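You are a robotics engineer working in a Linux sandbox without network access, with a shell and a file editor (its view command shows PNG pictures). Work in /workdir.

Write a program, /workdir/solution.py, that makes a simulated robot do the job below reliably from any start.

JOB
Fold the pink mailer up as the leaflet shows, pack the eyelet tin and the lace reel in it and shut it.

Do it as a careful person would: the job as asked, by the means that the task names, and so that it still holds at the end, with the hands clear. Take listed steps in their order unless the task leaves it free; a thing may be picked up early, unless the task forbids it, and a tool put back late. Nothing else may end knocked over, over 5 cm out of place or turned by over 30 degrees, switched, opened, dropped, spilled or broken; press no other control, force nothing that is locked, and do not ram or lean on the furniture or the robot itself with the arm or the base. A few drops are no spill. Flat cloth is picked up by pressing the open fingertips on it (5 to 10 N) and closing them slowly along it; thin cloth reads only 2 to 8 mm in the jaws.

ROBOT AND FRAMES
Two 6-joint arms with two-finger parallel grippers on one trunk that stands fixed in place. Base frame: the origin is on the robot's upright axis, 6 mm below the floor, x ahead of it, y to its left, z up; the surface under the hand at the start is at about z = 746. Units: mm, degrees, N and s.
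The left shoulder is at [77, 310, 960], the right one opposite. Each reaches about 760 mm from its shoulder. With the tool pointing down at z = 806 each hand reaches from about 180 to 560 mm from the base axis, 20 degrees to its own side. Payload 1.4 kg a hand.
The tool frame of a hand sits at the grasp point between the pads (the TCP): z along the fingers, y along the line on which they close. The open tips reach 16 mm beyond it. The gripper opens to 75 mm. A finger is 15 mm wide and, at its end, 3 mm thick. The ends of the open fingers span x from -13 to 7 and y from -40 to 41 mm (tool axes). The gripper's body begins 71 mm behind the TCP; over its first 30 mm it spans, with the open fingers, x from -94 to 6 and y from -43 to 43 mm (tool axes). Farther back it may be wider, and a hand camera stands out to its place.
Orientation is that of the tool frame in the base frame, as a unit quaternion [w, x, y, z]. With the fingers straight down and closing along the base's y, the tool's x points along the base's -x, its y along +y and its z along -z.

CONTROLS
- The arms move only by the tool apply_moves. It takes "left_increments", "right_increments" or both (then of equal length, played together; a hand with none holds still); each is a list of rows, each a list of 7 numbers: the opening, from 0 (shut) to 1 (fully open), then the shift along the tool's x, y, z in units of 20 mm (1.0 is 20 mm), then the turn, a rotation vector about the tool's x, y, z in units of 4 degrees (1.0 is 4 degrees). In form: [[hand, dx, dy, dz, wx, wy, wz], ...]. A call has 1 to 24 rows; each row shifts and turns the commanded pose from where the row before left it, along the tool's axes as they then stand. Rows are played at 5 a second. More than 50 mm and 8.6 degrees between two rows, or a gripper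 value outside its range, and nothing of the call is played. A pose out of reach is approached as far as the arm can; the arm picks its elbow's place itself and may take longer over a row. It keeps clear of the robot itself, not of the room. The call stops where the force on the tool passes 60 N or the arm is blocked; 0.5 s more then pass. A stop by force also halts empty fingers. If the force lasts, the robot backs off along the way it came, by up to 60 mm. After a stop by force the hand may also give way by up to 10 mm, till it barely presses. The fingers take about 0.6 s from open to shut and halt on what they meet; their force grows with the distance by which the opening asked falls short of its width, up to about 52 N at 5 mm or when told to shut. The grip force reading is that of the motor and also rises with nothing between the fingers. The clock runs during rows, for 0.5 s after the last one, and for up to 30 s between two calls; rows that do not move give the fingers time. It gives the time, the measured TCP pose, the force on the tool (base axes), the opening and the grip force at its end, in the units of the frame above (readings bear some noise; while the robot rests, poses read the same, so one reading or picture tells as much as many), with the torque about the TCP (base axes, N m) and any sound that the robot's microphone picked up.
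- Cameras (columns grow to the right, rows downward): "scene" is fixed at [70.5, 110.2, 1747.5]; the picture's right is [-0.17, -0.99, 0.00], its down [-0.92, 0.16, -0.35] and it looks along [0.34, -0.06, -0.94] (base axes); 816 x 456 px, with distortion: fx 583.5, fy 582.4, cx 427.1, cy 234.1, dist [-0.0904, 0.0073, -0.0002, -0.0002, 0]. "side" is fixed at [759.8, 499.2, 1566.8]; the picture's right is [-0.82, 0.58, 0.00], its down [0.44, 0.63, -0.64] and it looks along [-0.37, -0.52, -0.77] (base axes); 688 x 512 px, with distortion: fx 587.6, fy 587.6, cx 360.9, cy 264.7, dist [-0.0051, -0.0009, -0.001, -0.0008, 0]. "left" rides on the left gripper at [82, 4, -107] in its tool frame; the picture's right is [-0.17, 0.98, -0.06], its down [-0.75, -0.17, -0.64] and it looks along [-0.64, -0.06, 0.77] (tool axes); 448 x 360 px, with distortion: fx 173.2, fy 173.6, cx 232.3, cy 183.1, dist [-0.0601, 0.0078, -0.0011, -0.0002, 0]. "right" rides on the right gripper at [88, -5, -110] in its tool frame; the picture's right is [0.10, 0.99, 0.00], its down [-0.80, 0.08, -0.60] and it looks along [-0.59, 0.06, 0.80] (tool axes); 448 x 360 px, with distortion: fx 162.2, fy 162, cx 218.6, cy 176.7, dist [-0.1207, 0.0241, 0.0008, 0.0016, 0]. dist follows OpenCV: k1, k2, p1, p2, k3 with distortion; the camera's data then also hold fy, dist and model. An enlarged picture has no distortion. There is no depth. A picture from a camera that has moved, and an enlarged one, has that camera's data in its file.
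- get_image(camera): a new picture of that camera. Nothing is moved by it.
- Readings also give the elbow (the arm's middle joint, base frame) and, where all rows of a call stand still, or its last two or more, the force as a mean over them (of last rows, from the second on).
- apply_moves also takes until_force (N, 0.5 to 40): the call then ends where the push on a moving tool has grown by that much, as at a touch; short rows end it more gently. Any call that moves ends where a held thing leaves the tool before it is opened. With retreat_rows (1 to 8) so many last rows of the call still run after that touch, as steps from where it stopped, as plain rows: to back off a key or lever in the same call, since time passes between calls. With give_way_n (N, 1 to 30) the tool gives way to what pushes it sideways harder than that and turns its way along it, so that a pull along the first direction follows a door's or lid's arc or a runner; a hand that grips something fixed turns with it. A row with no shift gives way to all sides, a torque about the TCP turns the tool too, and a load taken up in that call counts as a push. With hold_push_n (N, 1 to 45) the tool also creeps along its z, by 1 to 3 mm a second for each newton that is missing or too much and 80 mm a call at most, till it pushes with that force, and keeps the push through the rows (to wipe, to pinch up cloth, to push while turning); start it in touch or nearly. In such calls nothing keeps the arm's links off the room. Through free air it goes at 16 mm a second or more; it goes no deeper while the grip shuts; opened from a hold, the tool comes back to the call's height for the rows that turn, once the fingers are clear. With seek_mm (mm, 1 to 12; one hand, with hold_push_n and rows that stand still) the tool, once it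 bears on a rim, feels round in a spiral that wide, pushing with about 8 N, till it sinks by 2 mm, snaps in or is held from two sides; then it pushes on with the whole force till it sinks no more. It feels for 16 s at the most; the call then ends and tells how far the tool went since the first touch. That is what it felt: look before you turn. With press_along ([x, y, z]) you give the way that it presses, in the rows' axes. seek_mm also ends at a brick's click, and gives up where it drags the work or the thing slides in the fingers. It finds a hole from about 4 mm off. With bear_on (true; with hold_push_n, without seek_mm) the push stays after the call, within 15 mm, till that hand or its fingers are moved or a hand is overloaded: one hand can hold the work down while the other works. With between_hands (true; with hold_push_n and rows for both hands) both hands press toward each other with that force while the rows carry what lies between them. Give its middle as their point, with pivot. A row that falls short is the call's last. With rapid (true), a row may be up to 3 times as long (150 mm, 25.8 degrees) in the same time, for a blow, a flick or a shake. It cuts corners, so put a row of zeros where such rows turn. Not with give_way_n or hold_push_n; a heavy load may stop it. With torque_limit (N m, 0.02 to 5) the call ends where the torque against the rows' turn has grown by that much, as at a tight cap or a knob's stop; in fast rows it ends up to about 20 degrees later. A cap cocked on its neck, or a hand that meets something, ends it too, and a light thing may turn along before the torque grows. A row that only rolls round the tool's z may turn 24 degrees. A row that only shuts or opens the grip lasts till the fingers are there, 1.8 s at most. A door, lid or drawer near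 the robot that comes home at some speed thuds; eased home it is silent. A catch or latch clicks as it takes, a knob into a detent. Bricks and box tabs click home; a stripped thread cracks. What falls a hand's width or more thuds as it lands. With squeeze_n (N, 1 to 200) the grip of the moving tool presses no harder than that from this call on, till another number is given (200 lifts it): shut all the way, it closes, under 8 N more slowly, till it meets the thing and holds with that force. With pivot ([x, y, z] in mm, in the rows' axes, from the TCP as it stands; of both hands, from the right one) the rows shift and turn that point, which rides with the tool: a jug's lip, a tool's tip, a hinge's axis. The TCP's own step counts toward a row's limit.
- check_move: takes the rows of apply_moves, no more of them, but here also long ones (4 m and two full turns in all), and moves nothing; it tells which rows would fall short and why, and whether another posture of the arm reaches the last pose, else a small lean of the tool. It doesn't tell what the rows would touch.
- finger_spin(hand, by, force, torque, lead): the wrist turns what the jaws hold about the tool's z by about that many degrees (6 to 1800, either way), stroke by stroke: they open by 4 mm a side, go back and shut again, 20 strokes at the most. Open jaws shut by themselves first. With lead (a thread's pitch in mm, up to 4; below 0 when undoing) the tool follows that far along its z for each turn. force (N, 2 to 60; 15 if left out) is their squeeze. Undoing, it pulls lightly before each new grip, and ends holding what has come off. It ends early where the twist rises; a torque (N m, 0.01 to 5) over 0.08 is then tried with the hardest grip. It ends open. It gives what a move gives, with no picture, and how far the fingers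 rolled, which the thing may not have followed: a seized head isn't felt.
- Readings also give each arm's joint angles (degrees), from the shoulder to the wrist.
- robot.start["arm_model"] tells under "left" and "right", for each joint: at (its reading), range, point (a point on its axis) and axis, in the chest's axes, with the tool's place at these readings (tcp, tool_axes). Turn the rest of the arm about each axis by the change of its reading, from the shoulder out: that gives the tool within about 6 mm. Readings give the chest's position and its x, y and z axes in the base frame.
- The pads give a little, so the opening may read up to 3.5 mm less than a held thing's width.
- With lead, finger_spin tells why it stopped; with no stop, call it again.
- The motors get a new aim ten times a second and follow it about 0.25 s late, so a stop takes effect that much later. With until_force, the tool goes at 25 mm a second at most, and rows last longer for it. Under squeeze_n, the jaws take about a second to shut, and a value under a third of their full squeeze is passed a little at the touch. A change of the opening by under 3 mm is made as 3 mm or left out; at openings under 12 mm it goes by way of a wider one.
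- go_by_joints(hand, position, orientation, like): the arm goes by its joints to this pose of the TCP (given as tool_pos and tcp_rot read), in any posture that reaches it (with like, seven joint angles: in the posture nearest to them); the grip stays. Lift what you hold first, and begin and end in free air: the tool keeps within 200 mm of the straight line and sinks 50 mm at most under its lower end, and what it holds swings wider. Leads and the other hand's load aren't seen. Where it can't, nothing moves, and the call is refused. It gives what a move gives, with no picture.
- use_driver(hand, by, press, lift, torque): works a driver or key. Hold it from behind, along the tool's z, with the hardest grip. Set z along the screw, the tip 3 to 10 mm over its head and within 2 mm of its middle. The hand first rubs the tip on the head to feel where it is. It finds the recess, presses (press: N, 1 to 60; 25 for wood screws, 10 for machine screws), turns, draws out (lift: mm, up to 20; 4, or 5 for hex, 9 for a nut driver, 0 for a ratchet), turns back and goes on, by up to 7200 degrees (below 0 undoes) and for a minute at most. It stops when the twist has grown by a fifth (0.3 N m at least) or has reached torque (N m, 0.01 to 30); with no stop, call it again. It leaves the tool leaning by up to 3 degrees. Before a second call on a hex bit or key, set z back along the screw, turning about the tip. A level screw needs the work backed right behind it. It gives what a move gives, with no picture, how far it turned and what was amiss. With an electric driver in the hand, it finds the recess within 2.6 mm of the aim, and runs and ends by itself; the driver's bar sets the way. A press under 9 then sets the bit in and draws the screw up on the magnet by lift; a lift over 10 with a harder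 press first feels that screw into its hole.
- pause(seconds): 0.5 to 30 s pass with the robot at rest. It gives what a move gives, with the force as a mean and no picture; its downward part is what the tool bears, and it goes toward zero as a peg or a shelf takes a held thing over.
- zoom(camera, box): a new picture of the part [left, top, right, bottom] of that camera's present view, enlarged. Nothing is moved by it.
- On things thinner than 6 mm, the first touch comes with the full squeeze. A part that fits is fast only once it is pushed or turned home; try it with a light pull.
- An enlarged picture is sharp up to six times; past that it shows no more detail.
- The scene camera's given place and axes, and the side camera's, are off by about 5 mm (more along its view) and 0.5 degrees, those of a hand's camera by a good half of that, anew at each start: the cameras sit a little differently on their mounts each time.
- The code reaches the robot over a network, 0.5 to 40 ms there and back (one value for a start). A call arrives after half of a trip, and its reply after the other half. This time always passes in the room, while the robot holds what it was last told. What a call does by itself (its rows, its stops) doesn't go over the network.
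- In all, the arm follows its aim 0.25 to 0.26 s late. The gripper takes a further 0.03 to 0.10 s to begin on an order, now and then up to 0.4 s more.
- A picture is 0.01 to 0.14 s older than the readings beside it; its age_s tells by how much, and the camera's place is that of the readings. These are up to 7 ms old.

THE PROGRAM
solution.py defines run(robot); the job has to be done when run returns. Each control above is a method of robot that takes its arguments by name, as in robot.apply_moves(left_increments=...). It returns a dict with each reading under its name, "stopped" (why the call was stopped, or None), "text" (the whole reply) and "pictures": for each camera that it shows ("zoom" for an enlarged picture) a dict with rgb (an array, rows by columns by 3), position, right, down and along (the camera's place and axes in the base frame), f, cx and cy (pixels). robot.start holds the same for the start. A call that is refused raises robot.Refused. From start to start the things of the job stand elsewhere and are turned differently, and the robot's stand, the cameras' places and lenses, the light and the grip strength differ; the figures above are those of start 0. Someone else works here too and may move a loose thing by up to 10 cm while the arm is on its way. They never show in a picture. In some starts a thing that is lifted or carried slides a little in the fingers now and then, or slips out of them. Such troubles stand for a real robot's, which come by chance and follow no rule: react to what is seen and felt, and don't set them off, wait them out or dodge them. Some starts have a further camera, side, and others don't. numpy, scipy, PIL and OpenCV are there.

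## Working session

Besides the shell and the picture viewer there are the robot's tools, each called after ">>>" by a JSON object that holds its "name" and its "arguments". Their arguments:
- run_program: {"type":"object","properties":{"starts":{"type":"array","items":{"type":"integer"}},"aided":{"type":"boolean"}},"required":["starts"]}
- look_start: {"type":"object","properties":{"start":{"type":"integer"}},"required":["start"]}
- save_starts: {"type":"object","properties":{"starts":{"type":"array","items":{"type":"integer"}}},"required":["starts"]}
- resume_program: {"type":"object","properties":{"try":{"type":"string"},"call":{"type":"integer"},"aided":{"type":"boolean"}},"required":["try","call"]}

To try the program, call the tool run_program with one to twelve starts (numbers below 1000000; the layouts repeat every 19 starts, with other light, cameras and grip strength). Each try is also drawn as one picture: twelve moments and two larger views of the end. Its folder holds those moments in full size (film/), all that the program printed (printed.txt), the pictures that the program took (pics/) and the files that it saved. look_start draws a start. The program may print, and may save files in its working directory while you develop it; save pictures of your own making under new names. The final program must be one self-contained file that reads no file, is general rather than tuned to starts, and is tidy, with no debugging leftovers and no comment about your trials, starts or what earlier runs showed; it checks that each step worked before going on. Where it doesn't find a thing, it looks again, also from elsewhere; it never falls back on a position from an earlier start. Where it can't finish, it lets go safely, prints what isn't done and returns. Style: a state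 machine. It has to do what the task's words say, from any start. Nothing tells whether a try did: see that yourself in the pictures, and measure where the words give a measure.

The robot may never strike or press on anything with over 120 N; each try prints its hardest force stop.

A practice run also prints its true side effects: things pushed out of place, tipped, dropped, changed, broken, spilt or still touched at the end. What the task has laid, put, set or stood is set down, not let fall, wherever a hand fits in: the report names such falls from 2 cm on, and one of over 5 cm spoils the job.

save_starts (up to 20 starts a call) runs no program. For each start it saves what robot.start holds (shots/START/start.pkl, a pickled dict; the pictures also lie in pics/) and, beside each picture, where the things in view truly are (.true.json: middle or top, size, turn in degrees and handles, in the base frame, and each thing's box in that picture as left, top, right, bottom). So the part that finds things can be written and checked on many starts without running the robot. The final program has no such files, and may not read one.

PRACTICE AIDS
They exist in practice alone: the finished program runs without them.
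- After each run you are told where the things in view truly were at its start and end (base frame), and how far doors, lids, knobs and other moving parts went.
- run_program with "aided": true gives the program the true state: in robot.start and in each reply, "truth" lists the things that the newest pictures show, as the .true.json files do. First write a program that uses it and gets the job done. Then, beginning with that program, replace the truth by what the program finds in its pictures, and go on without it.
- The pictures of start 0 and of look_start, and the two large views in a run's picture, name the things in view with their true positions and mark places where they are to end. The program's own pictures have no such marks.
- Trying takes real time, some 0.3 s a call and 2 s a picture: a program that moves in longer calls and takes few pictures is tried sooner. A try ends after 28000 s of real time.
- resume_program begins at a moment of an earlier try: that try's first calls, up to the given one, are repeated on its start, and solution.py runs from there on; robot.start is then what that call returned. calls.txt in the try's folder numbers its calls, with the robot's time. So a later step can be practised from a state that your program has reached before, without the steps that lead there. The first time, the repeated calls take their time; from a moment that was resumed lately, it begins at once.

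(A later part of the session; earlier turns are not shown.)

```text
truly, parts that move: pink mailer right lid wing turns from 90 (shut) to 0 (open) degrees: 0 at the start, -0.2 to 165.4 on the way, 96.2 at the end; pink mailer right back ear turns from 90 (shut) to 0 (open) degrees: 0 at the start, 0 to 172 on the way, 89.7 at the end; pink mailer lid turns from 90 (shut) to 0 (open) degrees: -0 at the start, -4.8 to 91.5 on the way, 91.5 at the end; pink mailer back wall turns from 90 (shut) to 0 (open) degrees: -0 at the start, -0 to 91.3 on the way, 91.3 at the end; pink mailer right outer wall turns from 90 (shut) to 0 (open) degrees: -0 at the start, -0 to 90.7 on the way, 89.6 at the end; pink mailer right wall top turns from 90 (shut) to 0 (open) degrees: -0 at the start, -0 to 98.4 on the way, 87.1 at the end; pink mailer tuck flap turns from 90 (shut) to 0 (open) degrees: -0 at the start, -0 to 118.6 on the way, 88.1 at the end; pink mailer right inner wall turns from 90 (shut) to 0 (open) degrees: -0 at the start, -0 to 110.3 on the way, 92.3 at the end
left: [] front=89 back=91 lid=92 flap=88 lfe=89 lbe=89 lw=96 lo=90 lt=95 li=84 rfe=90 rbe=90 rw=96 ro=90 rt=87 ri=92

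start 205: the program ran to its end; ended at 1089 s after 514 calls; force stops 0; side effects: none; picture: runs/127_start205/film.png
truly, at the start (base frame, mm): pink mailer middle [438.0, 26.0, 746.0], turned -141.0 degrees; eyelet tin middle [664.0, 92.0, 753.0], turned -6.0 degrees; pink mailer inside top [440.0, 23.0, 748.0], turned -141.0 degrees; lace reel middle [388.0, -167.0, 753.0], turned 140.0 degrees; pink mailer right back ear middle [412.0, -95.0, 746.0], turned to 0.0 degrees (shut 90.0, open 0.0); pink mailer right inner wall middle [301.0, -85.0, 746.0], turned to -0.0 degrees (shut 90.0, open 0.0); pink mailer right wall top middle [327.0, -64.0, 746.0], turned to -0.0 degrees (shut 90.0, open 0.0); pink mailer right lid wing middle [468.0, -152.0, 746.0], turned to 0.0 degrees (shut 90.0, open 0.0); pink mailer right outer wall middle [353.0, -43.0, 746.0], turned to -0.0 degrees (shut 90.0, open 0.0); pink mailer back wall middle [488.0, -36.0, 746.0], turned to -0.0 degrees (shut 90.0, open 0.0); pink mailer right front ear middle [314.0, 26.0, 746.0], turned to -0.0 degrees (shut 90.0, open 0.0); pink mailer lid middle [537.0, -96.0, 746.0], turned to -0.0 degrees (shut 90.0, open 0.0); pink mailer front wall middle [388.0, 88.0, 746.0], turned to 0.0 degrees (shut 90.0, open 0.0); pink mailer tuck flap middle [584.0, -153.0, 746.0], turned to -0.0 degrees (shut 90.0, open 0.0); book page middle [408.0, 289.0, 758.0], turned -114.0 degrees; pink mailer left front ear middle [463.0, 148.0, 746.0], turned to -0.0 degrees (shut 90.0, open 0.0)
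truly, at the end (base frame, mm): pink mailer middle [381.0, -25.0, 746.0], turned -94.0 degrees; eyelet tin middle [378.0, 1.0, 756.0], turned -6.0 degrees; pink mailer inside top [385.0, -25.0, 748.0], turned -94.0 degrees; lace reel middle [383.0, -56.0, 756.0], turned 114.0 degrees; book page middle [408.0, 289.0, 758.0], turned -114.0 degrees; board rest middle [450.0, 271.0, 749.0], turned -114.0 degrees; book page middle [491.0, 252.0, 758.0], turned -114.0 degrees; pink mailer left wall top middle [387.0, 50.0, 807.0], turned to 94.7 degrees (shut 90.0, open 0.0); pink mailer right wall top middle [375.0, -100.0, 807.0], turned to 86.3 degrees (shut 90.0, open 0.0); pink mailer left outer wall middle [387.0, 54.0, 777.0], turned to 89.6 degrees (shut 90.0, open 0.0); pink mailer left back ear middle [414.0, 48.0, 775.0], turned to 89.4 degrees (shut 90.0, open 0.0); pink mailer right back ear middle [402.0, -102.0, 775.0], turned to 90.0 degrees (shut 90.0, open 0.0); pink mailer right outer wall middle [375.0, -103.0, 777.0], turned to 89.6 degrees (shut 90.0, open 0.0); pink mailer left inner wall middle [386.0, 46.0, 777.0], turned to 84.6 degrees (shut 90.0, open 0.0); pink mailer left front ear middle [359.0, 52.0, 775.0], turned to 89.4 degrees (shut 90.0, open 0.0); pink mailer left lid wing middle [387.0, 39.0, 783.0], turned to 98.8 degrees (shut 90.0, open 0.0)
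truly, parts that move: pink mailer right back ear turns from 90 (shut) to 0 (open) degrees: 0 at the start, 0 to 172 on the way, 90 at the end; pink mailer right inner wall turns from 90 (shut) to 0 (open) degrees: -0 at the start, -0 to 110.1 on the way, 93 at the end; pink mailer right wall top turns from 90 (shut) to 0 (open) degrees: -0 at the start, -0 to 98.9 on the way, 86.3 at the end; pink mailer right lid wing turns from 90 (shut) to 0 (open) degrees: 0 at the start, -0.9 to 164.2 on the way, 97.1 at the end; pink mailer right outer wall turns from 90 (shut) to 0 (open) degrees: -0 at the start, -0 to 90.7 on the way, 89.6 at the end; pink mailer back wall turns from 90 (shut) to 0 (open) degrees: -0 at the start, -0 to 91.3 on the way, 91.3 at the end; pink mailer right front ear turns from 90 (shut) to 0 (open) degrees: -0 at the start, -19 to 172 on the way, 90 at the end; pink mailer lid turns from 90 (shut) to 0 (open) degrees: -0 at the start, -6.8 to 91.5 on the way, 91.5 at the end
left: [] front=89 back=91 lid=92 flap=88 lfe=89 lbe=89 lw=99 lo=90 lt=95 li=85 rfe=90 rbe=90 rw=97 ro=90 rt=86 ri=93

start 191: the program ran to its end; ended at 1064 s after 502 calls; force stops 0; side effects: none; picture: runs/127_start191/film.png
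truly, at the start (base frame, mm): pink mailer middle [266.0, 50.0, 742.0], turned -93.0 degrees; eyelet tin middle [370.0, 323.0, 749.0], turned -50.0 degrees; pink mailer inside top [270.0, 50.0, 744.0], turned -93.0 degrees; lace reel middle [392.0, -189.0, 750.0], turned 140.0 degrees; thumb nut middle [328.0, 418.0, 747.0], turned 141.0 degrees; pink mailer left inner wall middle [275.0, 226.0, 742.0], turned to -0.0 degrees (shut 90.0, open 0.0); rose button middle [425.0, 421.0, 749.0], turned 145.0 degrees; yellow baby t-shirt middle [341.0, -371.0, 762.0], its own corners (two of the hem, then the upper outer ends) [[293.0, -458.0, 743.0], [340.0, -437.0, 763.0], [446.0, -436.0, 744.0], [291.0, -285.0, 742.0]], the middle of its top edge [431.0, -387.0, 749.0], 26% lying open; pink mailer left wall top middle [273.0, 193.0, 742.0], turned to -0.0 degrees (shut 90.0, open 0.0); pink mailer left back ear middle [349.0, 143.0, 742.0], turned to 0.0 degrees (shut 90.0, open 0.0); book page middle [235.0, 407.0, 755.0], turned -73.0 degrees; pink mailer left outer wall middle [272.0, 159.0, 742.0], turned to -0.0 degrees (shut 90.0, open 0.0); pink mailer left lid wing middle [428.0, 132.0, 742.0], turned to 0.0 degrees (shut 90.0, open 0.0); mailer leaflet middle [607.0, 201.0, 874.0], turned -71.0 degrees; board rest middle [195.0, 395.0, 746.0], turned -73.0 degrees; thumb nut middle [329.0, 514.0, 747.0], turned 80.0 degrees
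truly, at the end (base frame, mm): pink mailer middle [390.0, -33.0, 742.0], turned -90.0 degrees; eyelet tin middle [394.0, 0.0, 752.0], turned -7.0 degrees; pink mailer inside top [394.0, -33.0, 744.0], turned -90.0 degrees; lace reel middle [387.0, -61.0, 753.0], turned 123.0 degrees; yellow baby t-shirt middle [341.0, -371.0, 762.0], its own corners (two of the hem, then the upper outer ends) [[293.0, -458.0, 743.0], [340.0, -437.0, 763.0], [446.0, -436.0, 744.0], [291.0, -285.0, 742.0]], the middle of its top edge [431.0, -387.0, 749.0], 26% lying open; pink mailer right wall top middle [390.0, -108.0, 804.0], turned to 86.4 degrees (shut 90.0, open 0.0); pink mailer left wall top middle [390.0, 42.0, 803.0], turned to 93.8 degrees (shut 90.0, open 0.0); mailer leaflet middle [610.0, 202.0, 874.0], turned -70.0 degrees; pink mailer right outer wall middle [390.0, -111.0, 773.0], turned to 89.6 degrees (shut 90.0, open 0.0); pink mailer right back ear middle [417.0, -108.0, 771.0], turned to 89.6 degrees (shut 90.0, open 0.0); pink mailer right inner wall middle [390.0, -104.0, 774.0], turned to 92.9 degrees (shut 90.0, open 0.0); pink mailer left outer wall middle [390.0, 46.0, 773.0], turned to 89.6 degrees (shut 90.0, open 0.0); pink mailer left back ear middle [417.0, 42.0, 771.0], turned to 90.1 degrees (shut 90.0, open 0.0); pink mailer right lid wing middle [391.0, -97.0, 779.0], turned to 96.5 degrees (shut 90.0, open 0.0); pink mailer right front ear middle [362.0, -108.0, 772.0], turned to 89.6 degrees (shut 90.0, open 0.0); pink mailer left inner wall middle [390.0, 38.0, 773.0], turned to 85.5 degrees (shut 90.0, open 0.0)
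truly, parts that move: pink mailer left inner wall turns from 90 (shut) to 0 (open) degrees: -0 at the start, -0 to 109.8 on the way, 85.5 at the end; pink mailer left wall top turns from 90 (shut) to 0 (open) degrees: -0 at the start, -0 to 95 on the way, 93.8 at the end; pink mailer left back ear turns from 90 (shut) to 0 (open) degrees: 0 at the start, 0 to 172 on the way, 90.1 at the end; pink mailer left outer wall turns from 90 (shut) to 0 (open) degrees: -0 at the start, -0 to 90.8 on the way, 89.6 at the end; pink mailer left lid wing turns from 90 (shut) to 0 (open) degrees: 0 at the start, -1.5 to 171.9 on the way, 97.2 at the end; pink mailer left front ear turns from 90 (shut) to 0 (open) degrees: -0 at the start, -12.1 to 172 on the way, 90 at the end; pink mailer back wall turns from 90 (shut) to 0 (open) degrees: -0 at the start, -0.3 to 92.6 on the way, 91.3 at the end; pink mailer lid turns from 90 (shut) to 0 (open) degrees: -0 at the start, -3.7 to 91.5 on the way, 91.5 at the end
left: [] front=89 back=91 lid=92 flap=88 lfe=90 lbe=90 lw=97 lo=90 lt=94 li=86 rfe=90 rbe=90 rw=96 ro=90 rt=86 ri=93

start 199: the program ran to its end; ended at 1088 s after 512 calls; force stops 0; side effects: none; picture: runs/127_start199/film.png
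truly, at the start (base frame, mm): pink mailer middle [330.0, -178.0, 737.0], turned -107.0 degrees; eyelet tin middle [513.0, -26.0, 744.0], turned 96.0 degrees; pink mailer inside top [334.0, -179.0, 739.0], turned -107.0 degrees; lace reel middle [499.0, -405.0, 745.0], turned -115.0 degrees; board rest middle [364.0, 350.0, 741.0], turned -30.0 degrees; spacer strip middle [400.0, 349.0, 746.0], turned -11.0 degrees; spacer strip middle [409.0, 410.0, 747.0], turned 0.0 degrees; spacer strip middle [402.0, 312.0, 744.0], turned -24.0 degrees; spacer strip middle [418.0, 438.0, 747.0], turned -11.0 degrees; spacer strip middle [427.0, 482.0, 738.0], turned -11.0 degrees; yellow baby t-shirt middle [284.0, -576.0, 757.0], its own corners (two of the hem, then the upper outer ends) [[209.0, -641.0, 737.0], [261.0, -637.0, 758.0], [360.0, -672.0, 739.0], [266.0, -478.0, 737.0]], the middle of its top edge [363.0, -621.0, 744.0], 26% lying open; book page middle [415.0, 206.0, 749.0], turned -120.0 degrees; board rest middle [453.0, 184.0, 741.0], turned -120.0 degrees; book back board middle [551.0, 365.0, 758.0], turned -101.0 degrees; thumb nut middle [539.0, 267.0, 741.0], turned 104.0 degrees; book page middle [490.0, 163.0, 749.0], turned -120.0 degrees
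truly, at the end (base frame, mm): pink mailer middle [367.0, -15.0, 737.0], turned -89.0 degrees; eyelet tin middle [363.0, -45.0, 747.0], turned -4.0 degrees; pink mailer inside top [371.0, -15.0, 739.0], turned -89.0 degrees; lace reel middle [371.0, 14.0, 748.0], turned -112.0 degrees; book page middle [415.0, 206.0, 749.0], turned -120.0 degrees; board rest middle [453.0, 184.0, 741.0], turned -120.0 degrees; spacer strip middle [402.0, 312.0, 744.0], turned -24.0 degrees; book page middle [490.0, 163.0, 749.0], turned -120.0 degrees; spacer strip middle [400.0, 349.0, 746.0], turned -11.0 degrees; pink mailer right wall top middle [368.0, -90.0, 798.0], turned to 89.3 degrees (shut 90.0, open 0.0); board rest middle [364.0, 350.0, 741.0], turned -30.0 degrees; pink mailer left wall top middle [366.0, 60.0, 798.0], turned to 94.8 degrees (shut 90.0, open 0.0); thumb nut middle [539.0, 267.0, 741.0], turned 104.0 degrees; pink mailer right outer wall middle [368.0, -94.0, 768.0], turned to 89.5 degrees (shut 90.0, open 0.0); pink mailer right back ear middle [395.0, -90.0, 766.0], turned to 89.4 degrees (shut 90.0, open 0.0); pink mailer left outer wall middle [366.0, 63.0, 768.0], turned to 89.6 degrees (shut 90.0, open 0.0)
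truly, parts that move: pink mailer right inner wall turns from 90 (shut) to 0 (open) degrees: -0 at the start, -0 to 108.5 on the way, 90 at the end; pink mailer right wall top turns from 90 (shut) to 0 (open) degrees: -0 at the start, -0 to 98.6 on the way, 89.3 at the end; pink mailer right outer wall turns from 90 (shut) to 0 (open) degrees: -0 at the start, -0 to 90.8 on the way, 89.5 at the end; pink mailer right front ear turns from 90 (shut) to 0 (open) degrees: -0 at the start, -18.1 to 172 on the way, 89.4 at the end; pink mailer right back ear turns from 90 (shut) to 0 (open) degrees: 0 at the start, 0 to 172 on the way, 89.4 at the end; pink mailer left inner wall turns from 90 (shut) to 0 (open) degrees: -0 at the start, -0 to 109.4 on the way, 84.5 at the end; pink mailer left wall top turns from 90 (shut) to 0 (open) degrees: -0 at the start, -0 to 97.7 on the way, 94.8 at the end; pink mailer left outer wall turns from 90 (shut) to 0 (open) degrees: -0 at the start, -0 to 91.4 on the way, 89.6 at the end
left: [] front=89 back=91 lid=92 flap=88 lfe=89 lbe=89 lw=94 lo=90 lt=95 li=84 rfe=89 rbe=89 rw=96 ro=90 rt=89 ri=90

start 193: the program ran to its end; ended at 1170 s after 521 calls; force stops 0; side effects: none; picture: runs/127_start193/film.png
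truly, at the start (base frame, mm): pink mailer middle [363.0, -92.0, 744.0], turned -91.0 degrees; eyelet tin middle [591.0, 98.0, 752.0], turned -33.0 degrees; pink mailer inside top [367.0, -92.0, 746.0], turned -91.0 degrees; lace reel middle [594.0, -360.0, 751.0], turned -3.0 degrees; yellow baby t-shirt middle [322.0, -553.0, 764.0], its own corners (two of the hem, then the upper outer ends) [[243.0, -614.0, 745.0], [295.0, -612.0, 765.0], [392.0, -653.0, 746.0], [309.0, -454.0, 744.0]], the middle of its top edge [398.0, -603.0, 751.0], 26% lying open; board rest middle [461.0, 431.0, 748.0], turned -13.0 degrees; spacer strip middle [488.0, 361.0, 753.0], turned -15.0 degrees; spacer strip middle [500.0, 408.0, 752.0], turned -15.0 degrees; spacer strip middle [494.0, 311.0, 751.0], turned -31.0 degrees; spacer strip middle [529.0, 481.0, 751.0], turned -8.0 degrees; spacer strip middle [525.0, 503.0, 752.0], turned -15.0 degrees; book page middle [438.0, 186.0, 757.0], turned -97.0 degrees; board rest middle [479.0, 181.0, 748.0], turned -97.0 degrees; book page middle [520.0, 176.0, 757.0], turned -97.0 degrees; pink mailer right inner wall middle [360.0, -268.0, 744.0], turned to -0.0 degrees (shut 90.0, open 0.0); book page middle [590.0, 580.0, 756.0], turned -119.0 degrees
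truly, at the end (base frame, mm): pink mailer middle [366.0, -34.0, 744.0], turned -90.0 degrees; eyelet tin middle [368.0, -3.0, 755.0], turned -1.0 degrees; pink mailer inside top [370.0, -34.0, 746.0], turned -90.0 degrees; lace reel middle [367.0, -62.0, 754.0], turned 1.0 degrees; book page middle [439.0, 185.0, 757.0], turned -97.0 degrees; board rest middle [479.0, 180.0, 748.0], turned -96.0 degrees; book page middle [520.0, 176.0, 757.0], turned -97.0 degrees; pink mailer right wall top middle [366.0, -109.0, 806.0], turned to 87.0 degrees (shut 90.0, open 0.0); pink mailer left wall top middle [367.0, 41.0, 806.0], turned to 83.5 degrees (shut 90.0, open 0.0); spacer strip middle [494.0, 311.0, 751.0], turned -31.0 degrees; pink mailer right outer wall middle [366.0, -113.0, 775.0], turned to 89.6 degrees (shut 90.0, open 0.0); pink mailer left outer wall middle [367.0, 44.0, 775.0], turned to 89.6 degrees (shut 90.0, open 0.0); pink mailer right back ear middle [393.0, -109.0, 773.0], turned to 89.9 degrees (shut 90.0, open 0.0); pink mailer left back ear middle [394.0, 41.0, 773.0], turned to 90.1 degrees (shut 90.0, open 0.0); pink mailer right inner wall middle [366.0, -106.0, 776.0], turned to 92.3 degrees (shut 90.0, open 0.0); pink mailer left inner wall middle [367.0, 37.0, 777.0], turned to 95.8 degrees (shut 90.0, open 0.0)
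truly, parts that move: pink mailer right inner wall turns from 90 (shut) to 0 (open) degrees: -0 at the start, -0 to 109.1 on the way, 92.3 at the end; pink mailer right wall top turns from 90 (shut) to 0 (open) degrees: -0 at the start, -0 to 98.6 on the way, 87 at the end; pink mailer right front ear turns from 90 (shut) to 0 (open) degrees: -0 at the start, -13.5 to 172 on the way, 89.9 at the end; pink mailer right outer wall turns from 90 (shut) to 0 (open) degrees: -0 at the start, -0 to 90.7 on the way, 89.6 at the end; pink mailer right back ear turns from 90 (shut) to 0 (open) degrees: 0 at the start, 0 to 172 on the way, 89.9 at the end; pink mailer left inner wall turns from 90 (shut) to 0 (open) degrees: -0 at the start, -0 to 108.4 on the way, 95.8 at the end; pink mailer left wall top turns from 90 (shut) to 0 (open) degrees: -0 at the start, -0 to 91.3 on the way, 83.5 at the end; pink mailer left outer wall turns from 90 (shut) to 0 (open) degrees: -0 at the start, -0 to 91.7 on the way, 89.6 at the end
left: [] front=89 back=91 lid=92 flap=88 lfe=90 lbe=90 lw=96 lo=90 lt=84 li=96 rfe=90 rbe=90 rw=96 ro=90 rt=87 ri=92

start 203: the program ran to its end; ended at 1111 s after 526 calls; force stops 0; side effects: none; picture: runs/127_start203/film.png
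truly, at the start (base frame, mm): pink mailer middle [290.0, 125.0, 746.0], turned -91.0 degrees; eyelet tin middle [420.0, -139.0, 753.0], turned 141.0 degrees; pink mailer inside top [294.0, 125.0, 748.0], turned -91.0 degrees; lace reel middle [412.0, 330.0, 754.0], turned 23.0 degrees; pink mailer right wall top middle [287.0, -18.0, 746.0], turned to -0.0 degrees (shut 90.0, open 0.0); pink mailer left inner wall middle [294.0, 300.0, 746.0], turned to -0.0 degrees (shut 90.0, open 0.0); pink mailer right outer wall middle [287.0, 16.0, 746.0], turned to -0.0 degrees (shut 90.0, open 0.0); pink mailer right inner wall middle [286.0, -51.0, 746.0], turned to -0.0 degrees (shut 90.0, open 0.0); pink mailer left wall top middle [293.0, 267.0, 746.0], turned to -0.0 degrees (shut 90.0, open 0.0); pink mailer right front ear middle [210.0, 30.0, 746.0], turned to -0.0 degrees (shut 90.0, open 0.0); pink mailer left outer wall middle [293.0, 234.0, 746.0], turned to -0.0 degrees (shut 90.0, open 0.0); book page middle [276.0, 426.0, 758.0], turned -85.0 degrees; pink mailer right back ear middle [366.0, 27.0, 746.0], turned to 0.0 degrees (shut 90.0, open 0.0); pink mailer left front ear middle [214.0, 223.0, 746.0], turned to -0.0 degrees (shut 90.0, open 0.0); pink mailer left back ear middle [370.0, 219.0, 746.0], turned to 0.0 degrees (shut 90.0, open 0.0); board rest middle [234.0, 423.0, 750.0], turned -85.0 degrees
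truly, at the end (base frame, mm): pink mailer middle [385.0, -38.0, 746.0], turned -95.0 degrees; eyelet tin middle [385.0, -74.0, 756.0], turned 177.0 degrees; pink mailer inside top [389.0, -39.0, 748.0], turned -95.0 degrees; lace reel middle [393.0, -16.0, 757.0], turned 11.0 degrees; yellow baby t-shirt middle [426.0, -325.0, 766.0], its own corners (two of the hem, then the upper outer ends) [[384.0, -416.0, 746.0], [429.0, -390.0, 766.0], [535.0, -382.0, 747.0], [369.0, -243.0, 746.0]], the middle of its top edge [517.0, -335.0, 752.0], 26% lying open; pink mailer left wall top middle [392.0, 37.0, 807.0], turned to 94.8 degrees (shut 90.0, open 0.0); pink mailer right wall top middle [378.0, -113.0, 807.0], turned to 86.5 degrees (shut 90.0, open 0.0); pink mailer left outer wall middle [392.0, 40.0, 777.0], turned to 89.6 degrees (shut 90.0, open 0.0); pink mailer right back ear middle [405.0, -115.0, 775.0], turned to 89.9 degrees (shut 90.0, open 0.0); pink mailer right outer wall middle [378.0, -117.0, 777.0], turned to 89.6 degrees (shut 90.0, open 0.0); pink mailer left back ear middle [418.0, 34.0, 775.0], turned to 89.4 degrees (shut 90.0, open 0.0); pink mailer left inner wall middle [391.0, 33.0, 777.0], turned to 84.5 degrees (shut 90.0, open 0.0); pink mailer left front ear middle [364.0, 39.0, 775.0], turned to 89.4 degrees (shut 90.0, open 0.0); pink mailer left lid wing middle [392.0, 26.0, 783.0], turned to 95.0 degrees (shut 90.0, open 0.0); pink mailer right inner wall middle [379.0, -109.0, 778.0], turned to 92.8 degrees (shut 90.0, open 0.0); pink mailer right lid wing middle [381.0, -103.0, 783.0], turned to 95.4 degrees (shut 90.0, open 0.0)
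truly, parts that move: pink mailer right wall top turns from 90 (shut) to 0 (open) degrees: -0 at the start, -0 to 98.8 on the way, 86.5 at the end; pink mailer left inner wall turns from 90 (shut) to 0 (open) degrees: -0 at the start, -0 to 110.1 on the way, 84.5 at the end; pink mailer right outer wall turns from 90 (shut) to 0 (open) degrees: -0 at the start, -0 to 90.6 on the way, 89.6 at the end; pink mailer right inner wall turns from 90 (shut) to 0 (open) degrees: -0 at the start, -0 to 110.8 on the way, 92.8 at the end; pink mailer left wall top turns from 90 (shut) to 0 (open) degrees: -0 at the start, -0 to 94.9 on the way, 94.8 at the end; pink mailer right front ear turns from 90 (shut) to 0 (open) degrees: -0 at the start, -12.9 to 172 on the way, 89.9 at the end; pink mailer left outer wall turns from 90 (shut) to 0 (open) degrees: -0 at the start, -0 to 90.8 on the way, 89.6 at the end; pink mailer right back ear turns from 90 (shut) to 0 (open) degrees: 0 at the start, 0 to 172 on the way, 89.9 at the end
left: [] front=89 back=91 lid=92 flap=88 lfe=89 lbe=89 lw=95 lo=90 lt=95 li=84 rfe=90 rbe=90 rw=95 ro=90 rt=86 ri=93

start 194: the program ran to its end; ended at 1120 s after 535 calls; force stops 0; side effects: none; picture: runs/127_start194/film.png
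truly, at the start (base frame, mm): pink mailer middle [436.0, -11.0, 743.0], turned -81.0 degrees; eyelet tin middle [687.0, 296.0, 750.0], turned -120.0 degrees; pink mailer inside top [440.0, -11.0, 745.0], turned -81.0 degrees; lace reel middle [616.0, -177.0, 751.0], turned -180.0 degrees; pink mailer right front ear middle [374.0, -118.0, 743.0], turned to -0.0 degrees (shut 90.0, open 0.0); pink mailer front wall middle [358.0, -23.0, 743.0], turned to 0.0 degrees (shut 90.0, open 0.0); pink mailer right outer wall middle [453.0, -119.0, 743.0], turned to -0.0 degrees (shut 90.0, open 0.0); pink mailer right wall top middle [458.0, -152.0, 743.0], turned to -0.0 degrees (shut 90.0, open 0.0); pink mailer right inner wall middle [463.0, -185.0, 743.0], turned to -0.0 degrees (shut 90.0, open 0.0); pink mailer left front ear middle [345.0, 72.0, 743.0], turned to -0.0 degrees (shut 90.0, open 0.0); spacer strip middle [440.0, 521.0, 754.0], turned -3.0 degrees; spacer strip middle [437.0, 474.0, 744.0], turned -3.0 degrees; pink mailer right back ear middle [528.0, -95.0, 743.0], turned to 0.0 degrees (shut 90.0, open 0.0); spacer strip middle [443.0, 569.0, 754.0], turned -3.0 degrees; board rest middle [422.0, 603.0, 747.0], turned 20.0 degrees; pink mailer back wall middle [515.0, 1.0, 743.0], turned to -0.0 degrees (shut 90.0, open 0.0)
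truly, at the end (base frame, mm): pink mailer middle [373.0, -29.0, 743.0], turned -90.0 degrees; eyelet tin middle [371.0, 0.0, 753.0], turned 178.0 degrees; pink mailer inside top [377.0, -29.0, 745.0], turned -90.0 degrees; lace reel middle [374.0, -60.0, 754.0], turned 162.0 degrees; book page middle [461.0, 335.0, 755.0], turned -114.0 degrees; pink mailer right wall top middle [373.0, -104.0, 804.0], turned to 87.0 degrees (shut 90.0, open 0.0); board rest middle [502.0, 316.0, 746.0], turned -114.0 degrees; yellow baby t-shirt middle [452.0, -408.0, 763.0], its own corners (two of the hem, then the upper outer ends) [[387.0, -483.0, 743.0], [438.0, -472.0, 763.0], [541.0, -493.0, 745.0], [421.0, -313.0, 743.0]], the middle of its top edge [537.0, -442.0, 750.0], 26% lying open; pink mailer left wall top middle [372.0, 46.0, 804.0], turned to 94.9 degrees (shut 90.0, open 0.0); pink mailer right outer wall middle [373.0, -108.0, 774.0], turned to 89.6 degrees (shut 90.0, open 0.0); book page middle [543.0, 298.0, 755.0], turned -114.0 degrees; pink mailer right back ear middle [400.0, -104.0, 772.0], turned to 89.9 degrees (shut 90.0, open 0.0); pink mailer right inner wall middle [373.0, -100.0, 775.0], turned to 92.3 degrees (shut 90.0, open 0.0); pink mailer left outer wall middle [372.0, 49.0, 774.0], turned to 89.6 degrees (shut 90.0, open 0.0); pink mailer left back ear middle [399.0, 46.0, 772.0], turned to 89.4 degrees (shut 90.0, open 0.0); pink mailer right lid wing middle [375.0, -94.0, 780.0], turned to 94.8 degrees (shut 90.0, open 0.0)
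truly, parts that move: pink mailer right front ear turns from 90 (shut) to 0 (open) degrees: -0 at the start, -21.9 to 172 on the way, 90 at the end; pink mailer front wall turns from 90 (shut) to 0 (open) degrees: 0 at the start, 0 to 144.3 on the way, 89.1 at the end; pink mailer right outer wall turns from 90 (shut) to 0 (open) degrees: -0 at the start, -0 to 90.5 on the way, 89.6 at the end; pink mailer right wall top turns from 90 (shut) to 0 (open) degrees: -0 at the start, -0 to 99.1 on the way, 87 at the end; pink mailer right inner wall turns from 90 (shut) to 0 (open) degrees: -0 at the start, -0 to 109.9 on the way, 92.3 at the end; pink mailer left front ear turns from 90 (shut) to 0 (open) degrees: -0 at the start, -21.9 to 172 on the way, 89.4 at the end; pink mailer right back ear turns from 90 (shut) to 0 (open) degrees: 0 at the start, 0 to 172 on the way, 89.9 at the end; pink mailer back wall turns from 90 (shut) to 0 (open) degrees: -0 at the start, -0 to 91.3 on the way, 91.3 at the end
left: [] front=89 back=91 lid=92 flap=88 lfe=89 lbe=89 lw=96 lo=90 lt=95 li=84 rfe=90 rbe=90 rw=95 ro=90 rt=87 ri=92
```

```bash
cd /workdir; python3 tools/sum.py 127_start195 | fold -w 230; python3 tools/sum.py 127_start200 | fold -w 230; grep -H 'TROUBLE' -B1 runs/127_*/log.txt | grep -v -e '^--' -e TROUBLE | cut -c1-170
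```

```text
## 127_start195 left: ['fold the left back ear'] rbe=102
0 find blank (240,114,0) front=42 lfe=-14 reel 0.90 [484 23] 3 tin 0.81 [376 317] 124; 58 move lace reel aside | L h-37 l30 w47 a0 to [490 250] 6 (240,114,-0) front=72; 69 fold a first ear | ((R,(40,65),0,0),0) (241,113,0) lbe=-2 
rbe=105 | (350,-50,0) m=4; 87 shift | (L,None) m=-57 !! L hand would come too near chest in slide_mailer>hold_front_wall (241,113,0) | (340,-70,10) m=9; 94 shift | (L,None) m=-57 !! L hand would come too near chest in slide_mailer
>hold_front_wall (241,113,-0) | (350,-50,0) m=4; 101 shift | (L,None) m=-57 !! L hand would come too near chest in slide_mailer>hold_front_wall (241,113,-0) | (350,-50,0) m=4; 108 shift | (L,None) m=-57 !! L hand would come too ne
ar chest in slide_mailer>hold_front_wall (241,113,-0) | (350,-50,0) m=4; 115 fold L back ear !! R hand would come too near chest in (240,112,0) lbe=2 | (330,-50,0); 122 shift | (L,None) m=-58 !! L hand would come too near chest in
 slide_mailer>hold_front_wall (241,113,0) li=-10 | (330,-50,0); 129 shift | (L,None) m=-57 !! L hand would come too near chest in slide_mailer>hold_front_wall (241,113,0) | (330,-50,0); 136 shift | (L,None) m=-57 !! L hand would c
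ome too near chest in slide_mailer>hold_front_wall (241,114,-0) | (330,-50,0); 143 shift | (L,None) m=-57 !! L hand would come too near chest in slide_mailer>hold_front_wall (241,113,0) | (330,-50,0); 150 fold L back ear !! R hand
 would come too near chest in (241,113,0) lbe=0 | (330,-50,0); 157 shift | (L,None) m=-57 !! L hand would come too near chest in slide_mailer>hold_front_wall (240,113,0) | (330,-50,0); 164 shift | (L,None) m=-58 !! L hand would co
me too near chest in slide_mailer>hold_front_wall (241,113,0) | (330,-50,0); 171 shift | (L,None) m=-57 !! L hand would come too near chest in slide_mailer>hold_front_wall (241,114,-0) | (330,-50,0); 178 shift | (L,None) m=-57 !! 
L hand would come too near chest in slide_mailer>hold_front_wall (241,114,-0) | (330,-50,0); 185 fold L back ear !! R hand would come too near chest in (241,113,0) lbe=-2 | (330,-50,0); 192 shift | (L,None) m=-57 !! L hand would c
ome too near chest in slide_mailer>hold_front_wall (239,113,0) TRUE lo=0 | (330,-50,0); 199 shift | (L,None) m=-58 !! L hand would come too near chest in slide_mailer>hold_front_wall (241,114,-0) TRUE lo=0 | (330,-50,0); 206 shift
 | (L,None) m=-57 !! L hand would come too near chest in slide_mailer>hold_front_wall (240,113,0) TRUE lo=0 | (330,-50,0); 213 shift | (L,None) m=-58 !! L hand would come too near chest in slide_mailer>hold_front_wall (240,113,0) 
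TRUE lo=0 | (330,-50,0); 220 fold L back ear !! R hand would come too near chest in press_down (240,113,0) lbe=-0 TRUE lo=0 | (330,-50,0); 227 shift | (L,None) m=-58 !! L hand would come too near chest in slide_mailer>hold_front_w
all (241,114,-0) TRUE lo=0 | (330,-50,0); 234 shift | (L,None) m=-57 !! L hand would come too near chest in slide_mailer>hold_front_wall (240,113,0) TRUE lo=0 | (330,-50,0); 241 shift | (L,None) m=-58 !! L hand would come too near
 chest in slide_mailer>hold_front_wall (239,113,0) TRUE lo=0 | (330,-50,0); 248 shift | (L,None) m=-58 !! L hand would come too near chest in slide_mailer>hold_front_wall (241,113,0) TRUE lo=0 | (330,-50,0); 255 fold L back ear !!
 R hand would come too near chest in (240,114,-0) lbe=-1 TRUE lo=0 | (330,-50,0); 262 shift | (L,None) m=-57 !! L hand would come too near chest in slide_mailer>hold_front_wall (240,113,0) TRUE lo=0 | (330,-50,0); 269 shift | (L,N
one) m=-58 !! L hand would come too near chest in slide_mailer>hold_front_wall (240,113,1) TRUE lo=0 | (330,-50,0); 276 shift | (L,None) m=-58 !! L hand would come too near chest in slide_mailer>hold_front_wall (240,113,0) TRUE lo
=0 | (330,-50,0); 283 shift | (L,None) m=-58 !! L hand would come too near chest in slide_mailer>hold_front_wall (240,113,0) TRUE lo=0 | (330,-50,0); 290 fold L back ear !! R hand would come too near chest in press_down (240,113,0
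) lbe=-0 TRUE lo=0; 297 end
## 127_start200 left: ['make the lid stay down'] front=90 back=91 lid=78 flap=99 lfe=89 lbe=89 lw=98 lo=90 lt=95 li=84 rfe=89 rbe=89 rw=98 ro=90 rt=90 ri=90
0 find blank (474,32,4) reel 0.93 [640 -155] -3 tin 0.79 [661 294] 58; 58 move lace reel aside | R h17 l38 w50 a0 to [500 -290] 8 (474,32,4); 69 fold a first ear | ((L,(40,65),0,0),100) (380,24,4) lbe=1 rbe=1; 79 calibrate anew (3
81,24,4); 134 fold a first ear | ((L,(40,65),0,0),0) (381,25,4) lbe=103 rbe=1 | (360,-50,0); 152 shift | (L,15) (362,-47,0) lbe=93; 160 calibrate anew (362,-47,0); 215 fold R back ear (362,-48,0) rbe=102; 233 raise back (363,-50,0
) back=23 rbe=94; 244 raise back (362,-53,-2) back=34; 256 lift front (376,-50,-1) base=-1 front=45 back=33; 267 steady back (376,-53,-1) back=43 TRUE lw=0 | (430,-10,0); 279 shift | (L,15) (425,-16,-3) TRUE rw=0; 287 stand front 
up (427,-17,-3) front=83; 305 fold R front ear (428,-16,-3) front=83 rfe=104; 324 fold L front ear (426,-20,-2) front=83 lfe=100; 343 raise L outer (423,-24,-2) lo=51 lt=49 li=7; 360 lock L inner (414,-26,1) back=89 TRUE rbe=77 PO
SE [3 1 1] 0 tilt 1 (410,-26,1) back=77 lo=90 lt=65 li=71 rbe=84; 381 press L tab home (407,-24,2) back=89 TRUE rbe=74 tilt 1 [click] (407,-24,2) back=87; 397 raise R outer (406,-22,3) rbe=94 ro=51 rt=56 ri=4; 414 lock R inner (40
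7,-19,3) back=87 ro=89 rt=87 ri=102; 432 press R tab home [click] (406,-20,3) back=87; 441 pack eyelet tin | L h-32 l35 w53 a0 m=-2 (406,-20,3); 455 pack lace reel | R h-0 l35 w50 a0 (407,-20,3); 469 fold L wing (407,-19,4) lbe=11
1 lw=102; 488 fold R wing (409,-23,4) rw=112 TRUE rw=98; 508 crease tuck flap (412,-20,6) flap=50 TRUE rw=98 | (390,-30,0); 522 shift | (L,None) !! L fingers missed card in slide_mailer>hold_front_wall>pinch (429,-80,3) TRUE rw=98
 | (390,-30,0); 532 shift | (L,None) (385,-32,1) lfe=110 TRUE rw=98; 541 shut lid (384,-32,-1) lid=77 flap=98; 566 press lid home (384,-30,-1) lid=77; 573 make lid stay down (386,-30,-1) lid=78; 580 make lid stay down (388,-28,-1)
 lid=80; 587 end
runs/127_start193/log.txt-lock the left inner wall: the left hand would come too near the chest
runs/127_start194/log.txt-move the lace reel aside: the lace reel is not where it lay
runs/127_start195/log.txt-shift the mailer: the left hand would come too near the chest
runs/127_start195/log.txt-shift the mailer: the left hand would come too near the chest
runs/127_start195/log.txt-shift the mailer: the left hand would come too near the chest
runs/127_start195/log.txt-shift the mailer: the left hand would come too near the chest
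runs/127_start195/log.txt-fold the left back ear: the right hand would come too near the chest
runs/127_start195/log.txt-shift the mailer: the left hand would come too near the chest
runs/127_start195/log.txt-shift the mailer: the left hand would come too near the chest
runs/127_start195/log.txt-shift the mailer: the left hand would come too near the chest
runs/127_start195/log.txt-shift the mailer: the left hand would come too near the chest
runs/127_start195/log.txt-fold the left back ear: the right hand would come too near the chest
runs/127_start195/log.txt-shift the mailer: the left hand would come too near the chest
runs/127_start195/log.txt-shift the mailer: the left hand would come too near the chest
runs/127_start195/log.txt-shift the mailer: the left hand would come too near the chest
runs/127_start195/log.txt-shift the mailer: the left hand would come too near the chest
runs/127_start195/log.txt-fold the left back ear: the right hand would come too near the chest
runs/127_start195/log.txt-shift the mailer: the left hand would come too near the chest
runs/127_start195/log.txt-shift the mailer: the left hand would come too near the chest
runs/127_start195/log.txt-shift the mailer: the left hand would come too near the chest
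runs/127_start195/log.txt-shift the mailer: the left hand would come too near the chest
runs/127_start195/log.txt-fold the left back ear: the right hand would come too near the chest
runs/127_start195/log.txt-shift the mailer: the left hand would come too near the chest
runs/127_start195/log.txt-shift the mailer: the left hand would come too near the chest
runs/127_start195/log.txt-shift the mailer: the left hand would come too near the chest
runs/127_start195/log.txt-shift the mailer: the left hand would come too near the chest
runs/127_start195/log.txt-fold the left back ear: the right hand would come too near the chest
runs/127_start195/log.txt-shift the mailer: the left hand would come too near the chest
runs/127_start195/log.txt-shift the mailer: the left hand would come too near the chest
runs/127_start195/log.txt-shift the mailer: the left hand would come too near the chest
runs/127_start195/log.txt-shift the mailer: the left hand would come too near the chest
runs/127_start195/log.txt-fold the left back ear: the right hand would come too near the chest
runs/127_start197/log.txt-pack the eyelet tin: the eyelet tin is not where it lay
runs/127_start200/log.txt-shift the mailer: the left fingers missed the card
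```

```bash
cd /workdir && sed -n 140,440p src/i_room.py
```

```text
        return value

    spots = [frame(turn(yaw * EZ), (x, y, job.mailer[2, 3]))
             for x in range(260, 441, 10) for y in range(-210, 151, 20) for yaw in range(-35, 36, 5)]
    return choose(spots, lambda spot: np.linalg.norm(spot[:2, 3] - HOME) / 25 + 8 * abs(spot[1, 0]), margin)


def pull_blank(job, spot):
    """Draws the flat blank nearer, with the fingertips on the table behind its side walls."""
    arms = job.left, job.right
    for arm in arms:
        arm.to((64, 170 * arm.sign, 90), across(arm, 30), CORNER, 0, pace=40)
        arm.to((64, 170 * arm.sign, 8))
    job.body.play()
    for arm in arms:
        arm.to((62, 170 * arm.sign, -2), force=-EZ, pace=3)
        arm.to((45, 170 * arm.sign, -3), force=(-3, 0, -6), pace=4)
    for pose in way_to(job, spot, 4):
        job.set_mailer(pose)
        for arm in arms:
            arm.to((45, 170 * arm.sign, -3), force=(-3, 0, -6), pace=7)
        job.body.play()
    for arm in arms:
        arm.to(arm.place() + 8 * EX, rows=2)
        let_up(arm)


def fold_first_ear(job):
    """Folds the back ear that is easier to reach where the blank lies, or first draws the blank nearer."""
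    def cost(option):
        (_, hold, heading, back), pull = option
        return abs(hold[0] - 45) / 12 + abs(heading) / 20 + abs(back) / 4 + (pull and 5 + pull / 30)

    def margin(option, floor):
        spot = job.mailer @ frame(origin=-option[1] * EX)
        on_table = job.table.inset(apply(spot, ON_TABLE)).min() if option[1] else AMPLE
        return rehearsal(*option[0]).arm_margin(on_table, floor, spot @ inverse(job.mailer))

    @functools.cache
    def rehearsal(hand, *stance):
        return Rehearsal(job, lambda dry: fold_back_ear(dry, dry.arms[hand], *stance))

    stances = itertools.product(HANDS, ((0, 50), (20, 50), (40, 65), (80, 60)), (0, -25, 25, -50, 50), (0, -10, 12))
    ((hand, *stance), pull), _ = choose(itertools.product(stances, (0, 40, 60, 80, 100, 130)), cost, margin)
    if pull:
        pull_blank(job, job.mailer @ frame(origin=-pull * EX))
    else:
        fold_back_ear(job, job.body.arms[hand], *stance)


def slide_mailer(job, spot, hand, lean):
    """Slides the mailer over the table by its front wall or, with the hand leaning back, by a back ear."""
    arm = job.body.arms[hand]
    if lean is None:
        hold_front_wall(job, arm)
    else:
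        take_back_ear(job, arm, lean)
    arm.by(4 * EZ, rows=2)
    held = inverse(job.mailer) @ arm.goal
    for pose in way_to(job, spot, 4):
        job.set_mailer(pose)
        arm.to(apply(held, arm.point), held[:3, :3], pace=8, swing=2)
    arm.by(-3 * EZ, rows=2)
    job.body.play()
    leave_pinch(arm)


def handles(job):
    """The ways to take hold of the mailer."""
    if job.angles['front'] > 70:
        return [(hand, None) for hand in HANDS if job.angles['lid'] < 25 and not 20 < job.angles[hand + ' outer'] < 80]
    return [(hand, lean) for hand in HANDS for lean in (0, 15, 30) if job.angles[hand + ' back ear'] > 70]


def shift_mailer(job, spot):
    handle, _ = choose(handles(job), lambda handle: (handle[1] or 0) / 15,
                       lambda handle, floor: Rehearsal(job, lambda dry: slide_mailer(dry, spot, *handle)).arm_margin(AMPLE, floor))
    slide_mailer(job, spot, *handle)


# ---------------------------------------------------------------- moving and packing the things

GRASP = vec(0, 0, 10)
PACK_LEAN = 35
Grasp = namedtuple('Grasp', 'hand heading lean width askew')


def shoulder_bearing(hand, place):
    return np.degrees(np.arctan2(place[1] - 300 * SIGN[hand], place[0] - 60))


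def grasps(job, name, leans):
    """The ways to take a thing that are within reach. The tin squares itself up in jaws that are a little askew."""
    thing = job.things[name]
    for hand, lean, off in itertools.product(HANDS, leans, range(-180, 180, 10)):
        heading, askew, width = (thing.yaw + off + 180) % 360 - 180, 0, 49
        if 'tin' in name:
            askew, width = abs((off + 45) % 90 - 45), 42 if abs(cos(off)) > 0.7 else 60
        grasp, arm = Grasp(hand, heading, lean, width * thing.scale, askew), job.body.arms[hand]
        rotation = turn(heading * EZ) @ across(arm, lean)
        if askew <= (20 if width < 50 else 0) and abs(heading - shoulder_bearing(hand, thing.place)) < 100:
            if arm.joints_at(frame(rotation, thing.place + 10 * EZ - rotation @ GRASP))[1] > -8:
                yield grasp


def awkwardness(grasp, place):
    return (abs(grasp.heading - shoulder_bearing(grasp.hand, place)) / 40 + grasp.askew / 5 + abs(grasp.lean - 30) / 10
            + 4 * (grasp.width > 55) - SIGN[grasp.hand] * place[1] / 100)


def over(arm, place, heading, lean, height, **how):
    """Queues bringing the jaws to a thing's place on the table, or so much higher."""
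    arm.work = np.eye(4)
    low = 1.5 + (CORNER - GRASP) @ vec(abs(sin(lean)), 0, cos(lean))
    arm.to(place + (low + height) * EZ, turn(heading * EZ) @ across(arm, lean), GRASP, **how)


def carry_low(job, name, grasp, place, heading):
    """Queues carrying a thing close over the table."""
    arm, start = job.body.arms[grasp.hand], job.things[name].place
    way = np.linspace(start, place, 30)
    gaps = [np.linalg.norm(way - thing.place, axis=1) - 35 for other, thing in job.loose_things().items() if other != name]
    height = np.interp(np.min([job.table.gaps(way), *gaps]), (-30, -10, 35, 36), (48, 30, 30, 14))
    for share in np.linspace(0, 1, 5):
        over(arm, start + share * (place - start), grasp.heading + share * (heading - grasp.heading), grasp.lean, height, pace=20)


def fetch_margin(job, name, grasp, place, heading, floor):
    def act(dry):
        arm = dry.arms[grasp.hand]
        for height in (60, 0):
            over(arm, job.things[name].place, grasp.heading, grasp.lean, height, grip=74, pace=40, swing=12)
        carry_low(dry, name, grasp, place, heading)

    fingers = job.things[name].place + np.outer((-42, 42), turn(grasp.heading * EZ) @ EY)
    return Rehearsal(job, act, avoid=raised_card(job)).arm_margin(job.table.gaps(fingers).min() + 8, floor)


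def pick_up(job, name, grasp):
    """Looks at the thing once more from over it, and takes it. If it is gone, the hand goes back the way it came.

    Glare can hide a thing from the hand's camera: where the scene camera finds it again at the same place, that counts."""
    body, arm, thing = job.body, job.body.arms[grasp.hand], job.things[name]
    park(body, job.other(arm))
    over(arm, thing.place, grasp.heading, grasp.lean, 60, grip=74, pace=40)
    arm.to()
    body.play(squeeze_n=200)
    near = find_thing(job.hand_view(arm), job.table, name, thing.place, 90)
    sharp, found_again = near.match > GOOD_MATCH, np.linalg.norm(thing.place - job.missed_at) < 8
    if near.match > FAINT_MATCH and np.linalg.norm(near.place - thing.place) < 15 or found_again and not sharp:
        thing = job.things[name] = near if sharp else thing
        over(arm, thing.place, grasp.heading, grasp.lean, 24)
        body.play()
        over(arm, thing.place + arm.lag() / 2, grasp.heading, grasp.lean, 0, pace=8)
        arm.to(grip=0, rows=7)
        body.play(squeeze_n=18)
        if arm.holds(grasp.width - 9, grasp.width + 7):
            job.held = name, grasp
            return
        arm.to(grip=74, rows=4)
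    job.things[name], job.missed_at = None, thing.place
    job.moved_aside.discard(name)
    over(arm, thing.place, grasp.heading, grasp.lean, 60)
    job.stand_back(arm)
    body.play()
    raise Trouble(f'the {name} is not where it lay')


def carry_out(job, name, grasp):
    """Plays the queued moves of a hand that holds a thing."""
    job.body.play(loaded=True)
    if not job.body.arms[grasp.hand].holds(grasp.width - 10, grasp.width + 8):
        raise Trouble(f'the {name} has slipped')


def put_down(job, name, grasp, place, heading):
    """Sets the held thing down on the table below it."""
    arm = job.body.arms[grasp.hand]
    over(arm, place, heading, grasp.lean, 0, pace=7)
    carry_out(job, name, grasp)
    job.held = None
    arm.to(grip=74, rows=4)
    arm.by(60 * EZ)


def put_back(job):
    """Brings a thing that is still in the fingers back to where it lay."""
    (name, grasp), job.held = job.held, None
    arm, place = job.body.arms[grasp.hand], job.things[name].place
    carry_out(job, name, grasp)
    arm.by((job.table.height + 100 - apply(arm.goal, GRASP)[2]) * EZ)
    over(arm, place, grasp.heading, grasp.lean, 90)
    put_down(job, name, grasp, place, grasp.heading)
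    job.body.play()


def side_places(job, name, hand, zone):
    """A few places for a thing on one side of the mailer, and the worth of each."""
    start, s = job.things[name].place, SIGN[hand]
    places = vec(*itertools.product(range(280, 651, 10), HOME[1] + s * np.arange(190, 461, 10), [start[2]]))
    zone = np.vstack([zone, job.card(), *(DOT_POINTS + (*HOME + (x, 0), start[2]) for x in (-30, 30))])
    room = np.min([job.table.gaps(places) - 45, job.table.inset(places) - 45, cdist(places, zone).min(1) - 50,
                   *(np.linalg.norm(places - thing.place, axis=1) - 100
                     for other, thing in job.loose_things().items() if other != name)], 0)
    far = np.linalg.norm(places[:, :2] - HOME - (110, 260 * s), axis=1) + 0.3 * np.linalg.norm(places - start, axis=1)
    worth = np.minimum(room, AMPLE) - far / 25
    for _ in range(4):
        place = places[worth.argmax()]
        yield place, worth.max() + min(job.table.gaps(np.linspace(start, place, 30)).min() + 30, 0)
        worth[np.linalg.norm(places - place, axis=1) < 50] = -1e3


def make_way(job, place):
    """Slides the mailer away from a place that it bars. Tells whether that was of any use."""
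    def clearance(motion):
        return (cdist(apply(motion, card)[:, :2], lane[:, :2]).min() - 60) / 4

    def margin(floor, motion):
        value = clearance(motion)
        return value if value <= floor else min(value, max(hold.margin(floor, motion) for hold in holds))

    card, shoulder = job.card(), vec(60, np.copysign(300, place[1] - job.mailer[1, 3]), place[2])
    lane = place + np.outer((0, 50), unit(shoulder - place))
    holds = [Rehearsal(job, lambda dry: slide_mailer(dry, dry.mailer, *handle)) for handle in handles(job)]
    if not holds or clearance(np.eye(4)) > AMPLE - 4:
        return False
    spot, value = best_spot(job, margin)
    if of_use := value > clearance(np.eye(4)) + 4:
        shift_mailer(job, spot)
    return of_use


def set_aside(job, name, zone):
    """Puts a thing where it is clear of these points and easy to take."""
    start, places = job.place_of(name), {hand: list(side_places(job, name, hand, zone)) for hand in HANDS}
    ways = [(grasp, place, shoulder_bearing(grasp.hand, place) - 45 * SIGN[grasp.hand] * (grasp.width > 55), worth)
            for grasp in grasps(job, name, (-25, -12, 0, 10, 20, 30, 38, 45)) for place, worth in places[grasp.hand]]
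    if not ways:
        raise Trouble(f'the {name} is out of reach')
    (grasp, place, heading, _), margin = choose(ways, lambda way: awkwardness(way[0], start) - way[3] + AMPLE,
                                                lambda way, floor: fetch_margin(job, name, *way[:3], floor))
    if margin < -3 and make_way(job, start):
        job.look()
        return set_aside(job, name, zone)
    pick_up(job, name, grasp)
    carry_low(job, name, grasp, place, heading)
    put_down(job, name, grasp, place, heading)
    job.things[name] = job.things[name]._replace(place=place, yaw=heading + 90 * (grasp.width > 55))
    job.moved_aside.add(name)


def pack_grasp(job, name, tray):
    """The best grasp from which a thing can go straight into a tray at this pose, and its margin."""
    place = job.place_of(name)
    return choose([grasp for grasp in grasps(job, name, [PACK_LEAN]) if grasp.width < 55 or 'reel' in name],
                  lambda grasp: awkwardness(grasp, place),
                  lambda grasp, floor: fetch_margin(job, name, grasp, *beside(tray, grasp.hand), floor))


def beside(tray, hand):
    return apply(tray, (-5, 185 * SIGN[hand], -CARD / 2)), turn_of(tray[:3, :3])[2]


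def put_in_tray(job, name, grasp, y):
    """Lowers the held thing into the tray. The hand leans toward the middle to stay clear of the wall."""
    arm = job.body.arms[grasp.hand]
    arm.work = job.mailer
    arm.to((-5, 140 * arm.sign, 92), across(arm, PACK_LEAN), GRASP)
    arm.to((0, y, 90), across(arm, PACK_LEAN, -8 * np.sign(y) * arm.sign))
    arm.to((2, y, 45), pace=15)
    carry_out(job, name, grasp)
    arm.to(vec(2, y, 19) + arm.lag() / 2, pace=7)
    carry_out(job, name, grasp)
    job.held = None
    arm.to(grip=arm.width + 7, rows=4)
    arm.by(25 * EZ, pace=8)
    arm.to((-5, y, 95))
    arm.to((-5, 200 * arm.sign, 105), across(arm, PACK_LEAN))


def reach_into_tray(job):
    for arm in (job.left, job.right):
        put_in_tray(job, None, Grasp(arm.hand, 0, PACK_LEAN, 45, 0), 30 * arm.sign)
        over(arm, *beside(job.mailer, arm.hand), PACK_LEAN, 30)
        job.stand_back(arm)
        job.body.play()


def pack(job, name):
    """Puts a thing in the free half of the tray, or first where it can be taken for that."""
    grasp, margin = pack_grasp(job, name, job.mailer)
    if grasp is None or margin < -3 and name not in job.moved_aside:
        set_aside(job, name, job.card())
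        return
    arm = job.body.arms[grasp.hand]
    pick_up(job, name, grasp)
    carry_low(job, name, grasp, *beside(job.mailer, grasp.hand))
    carry_out(job, name, grasp)
    y = (-np.sign(sum(job.packed.values())) or arm.sign) * ((51 if job.packed else 48) - arm.width / 2)
    put_in_tray(job, name, grasp, y)
    job.packed[name] = y
```

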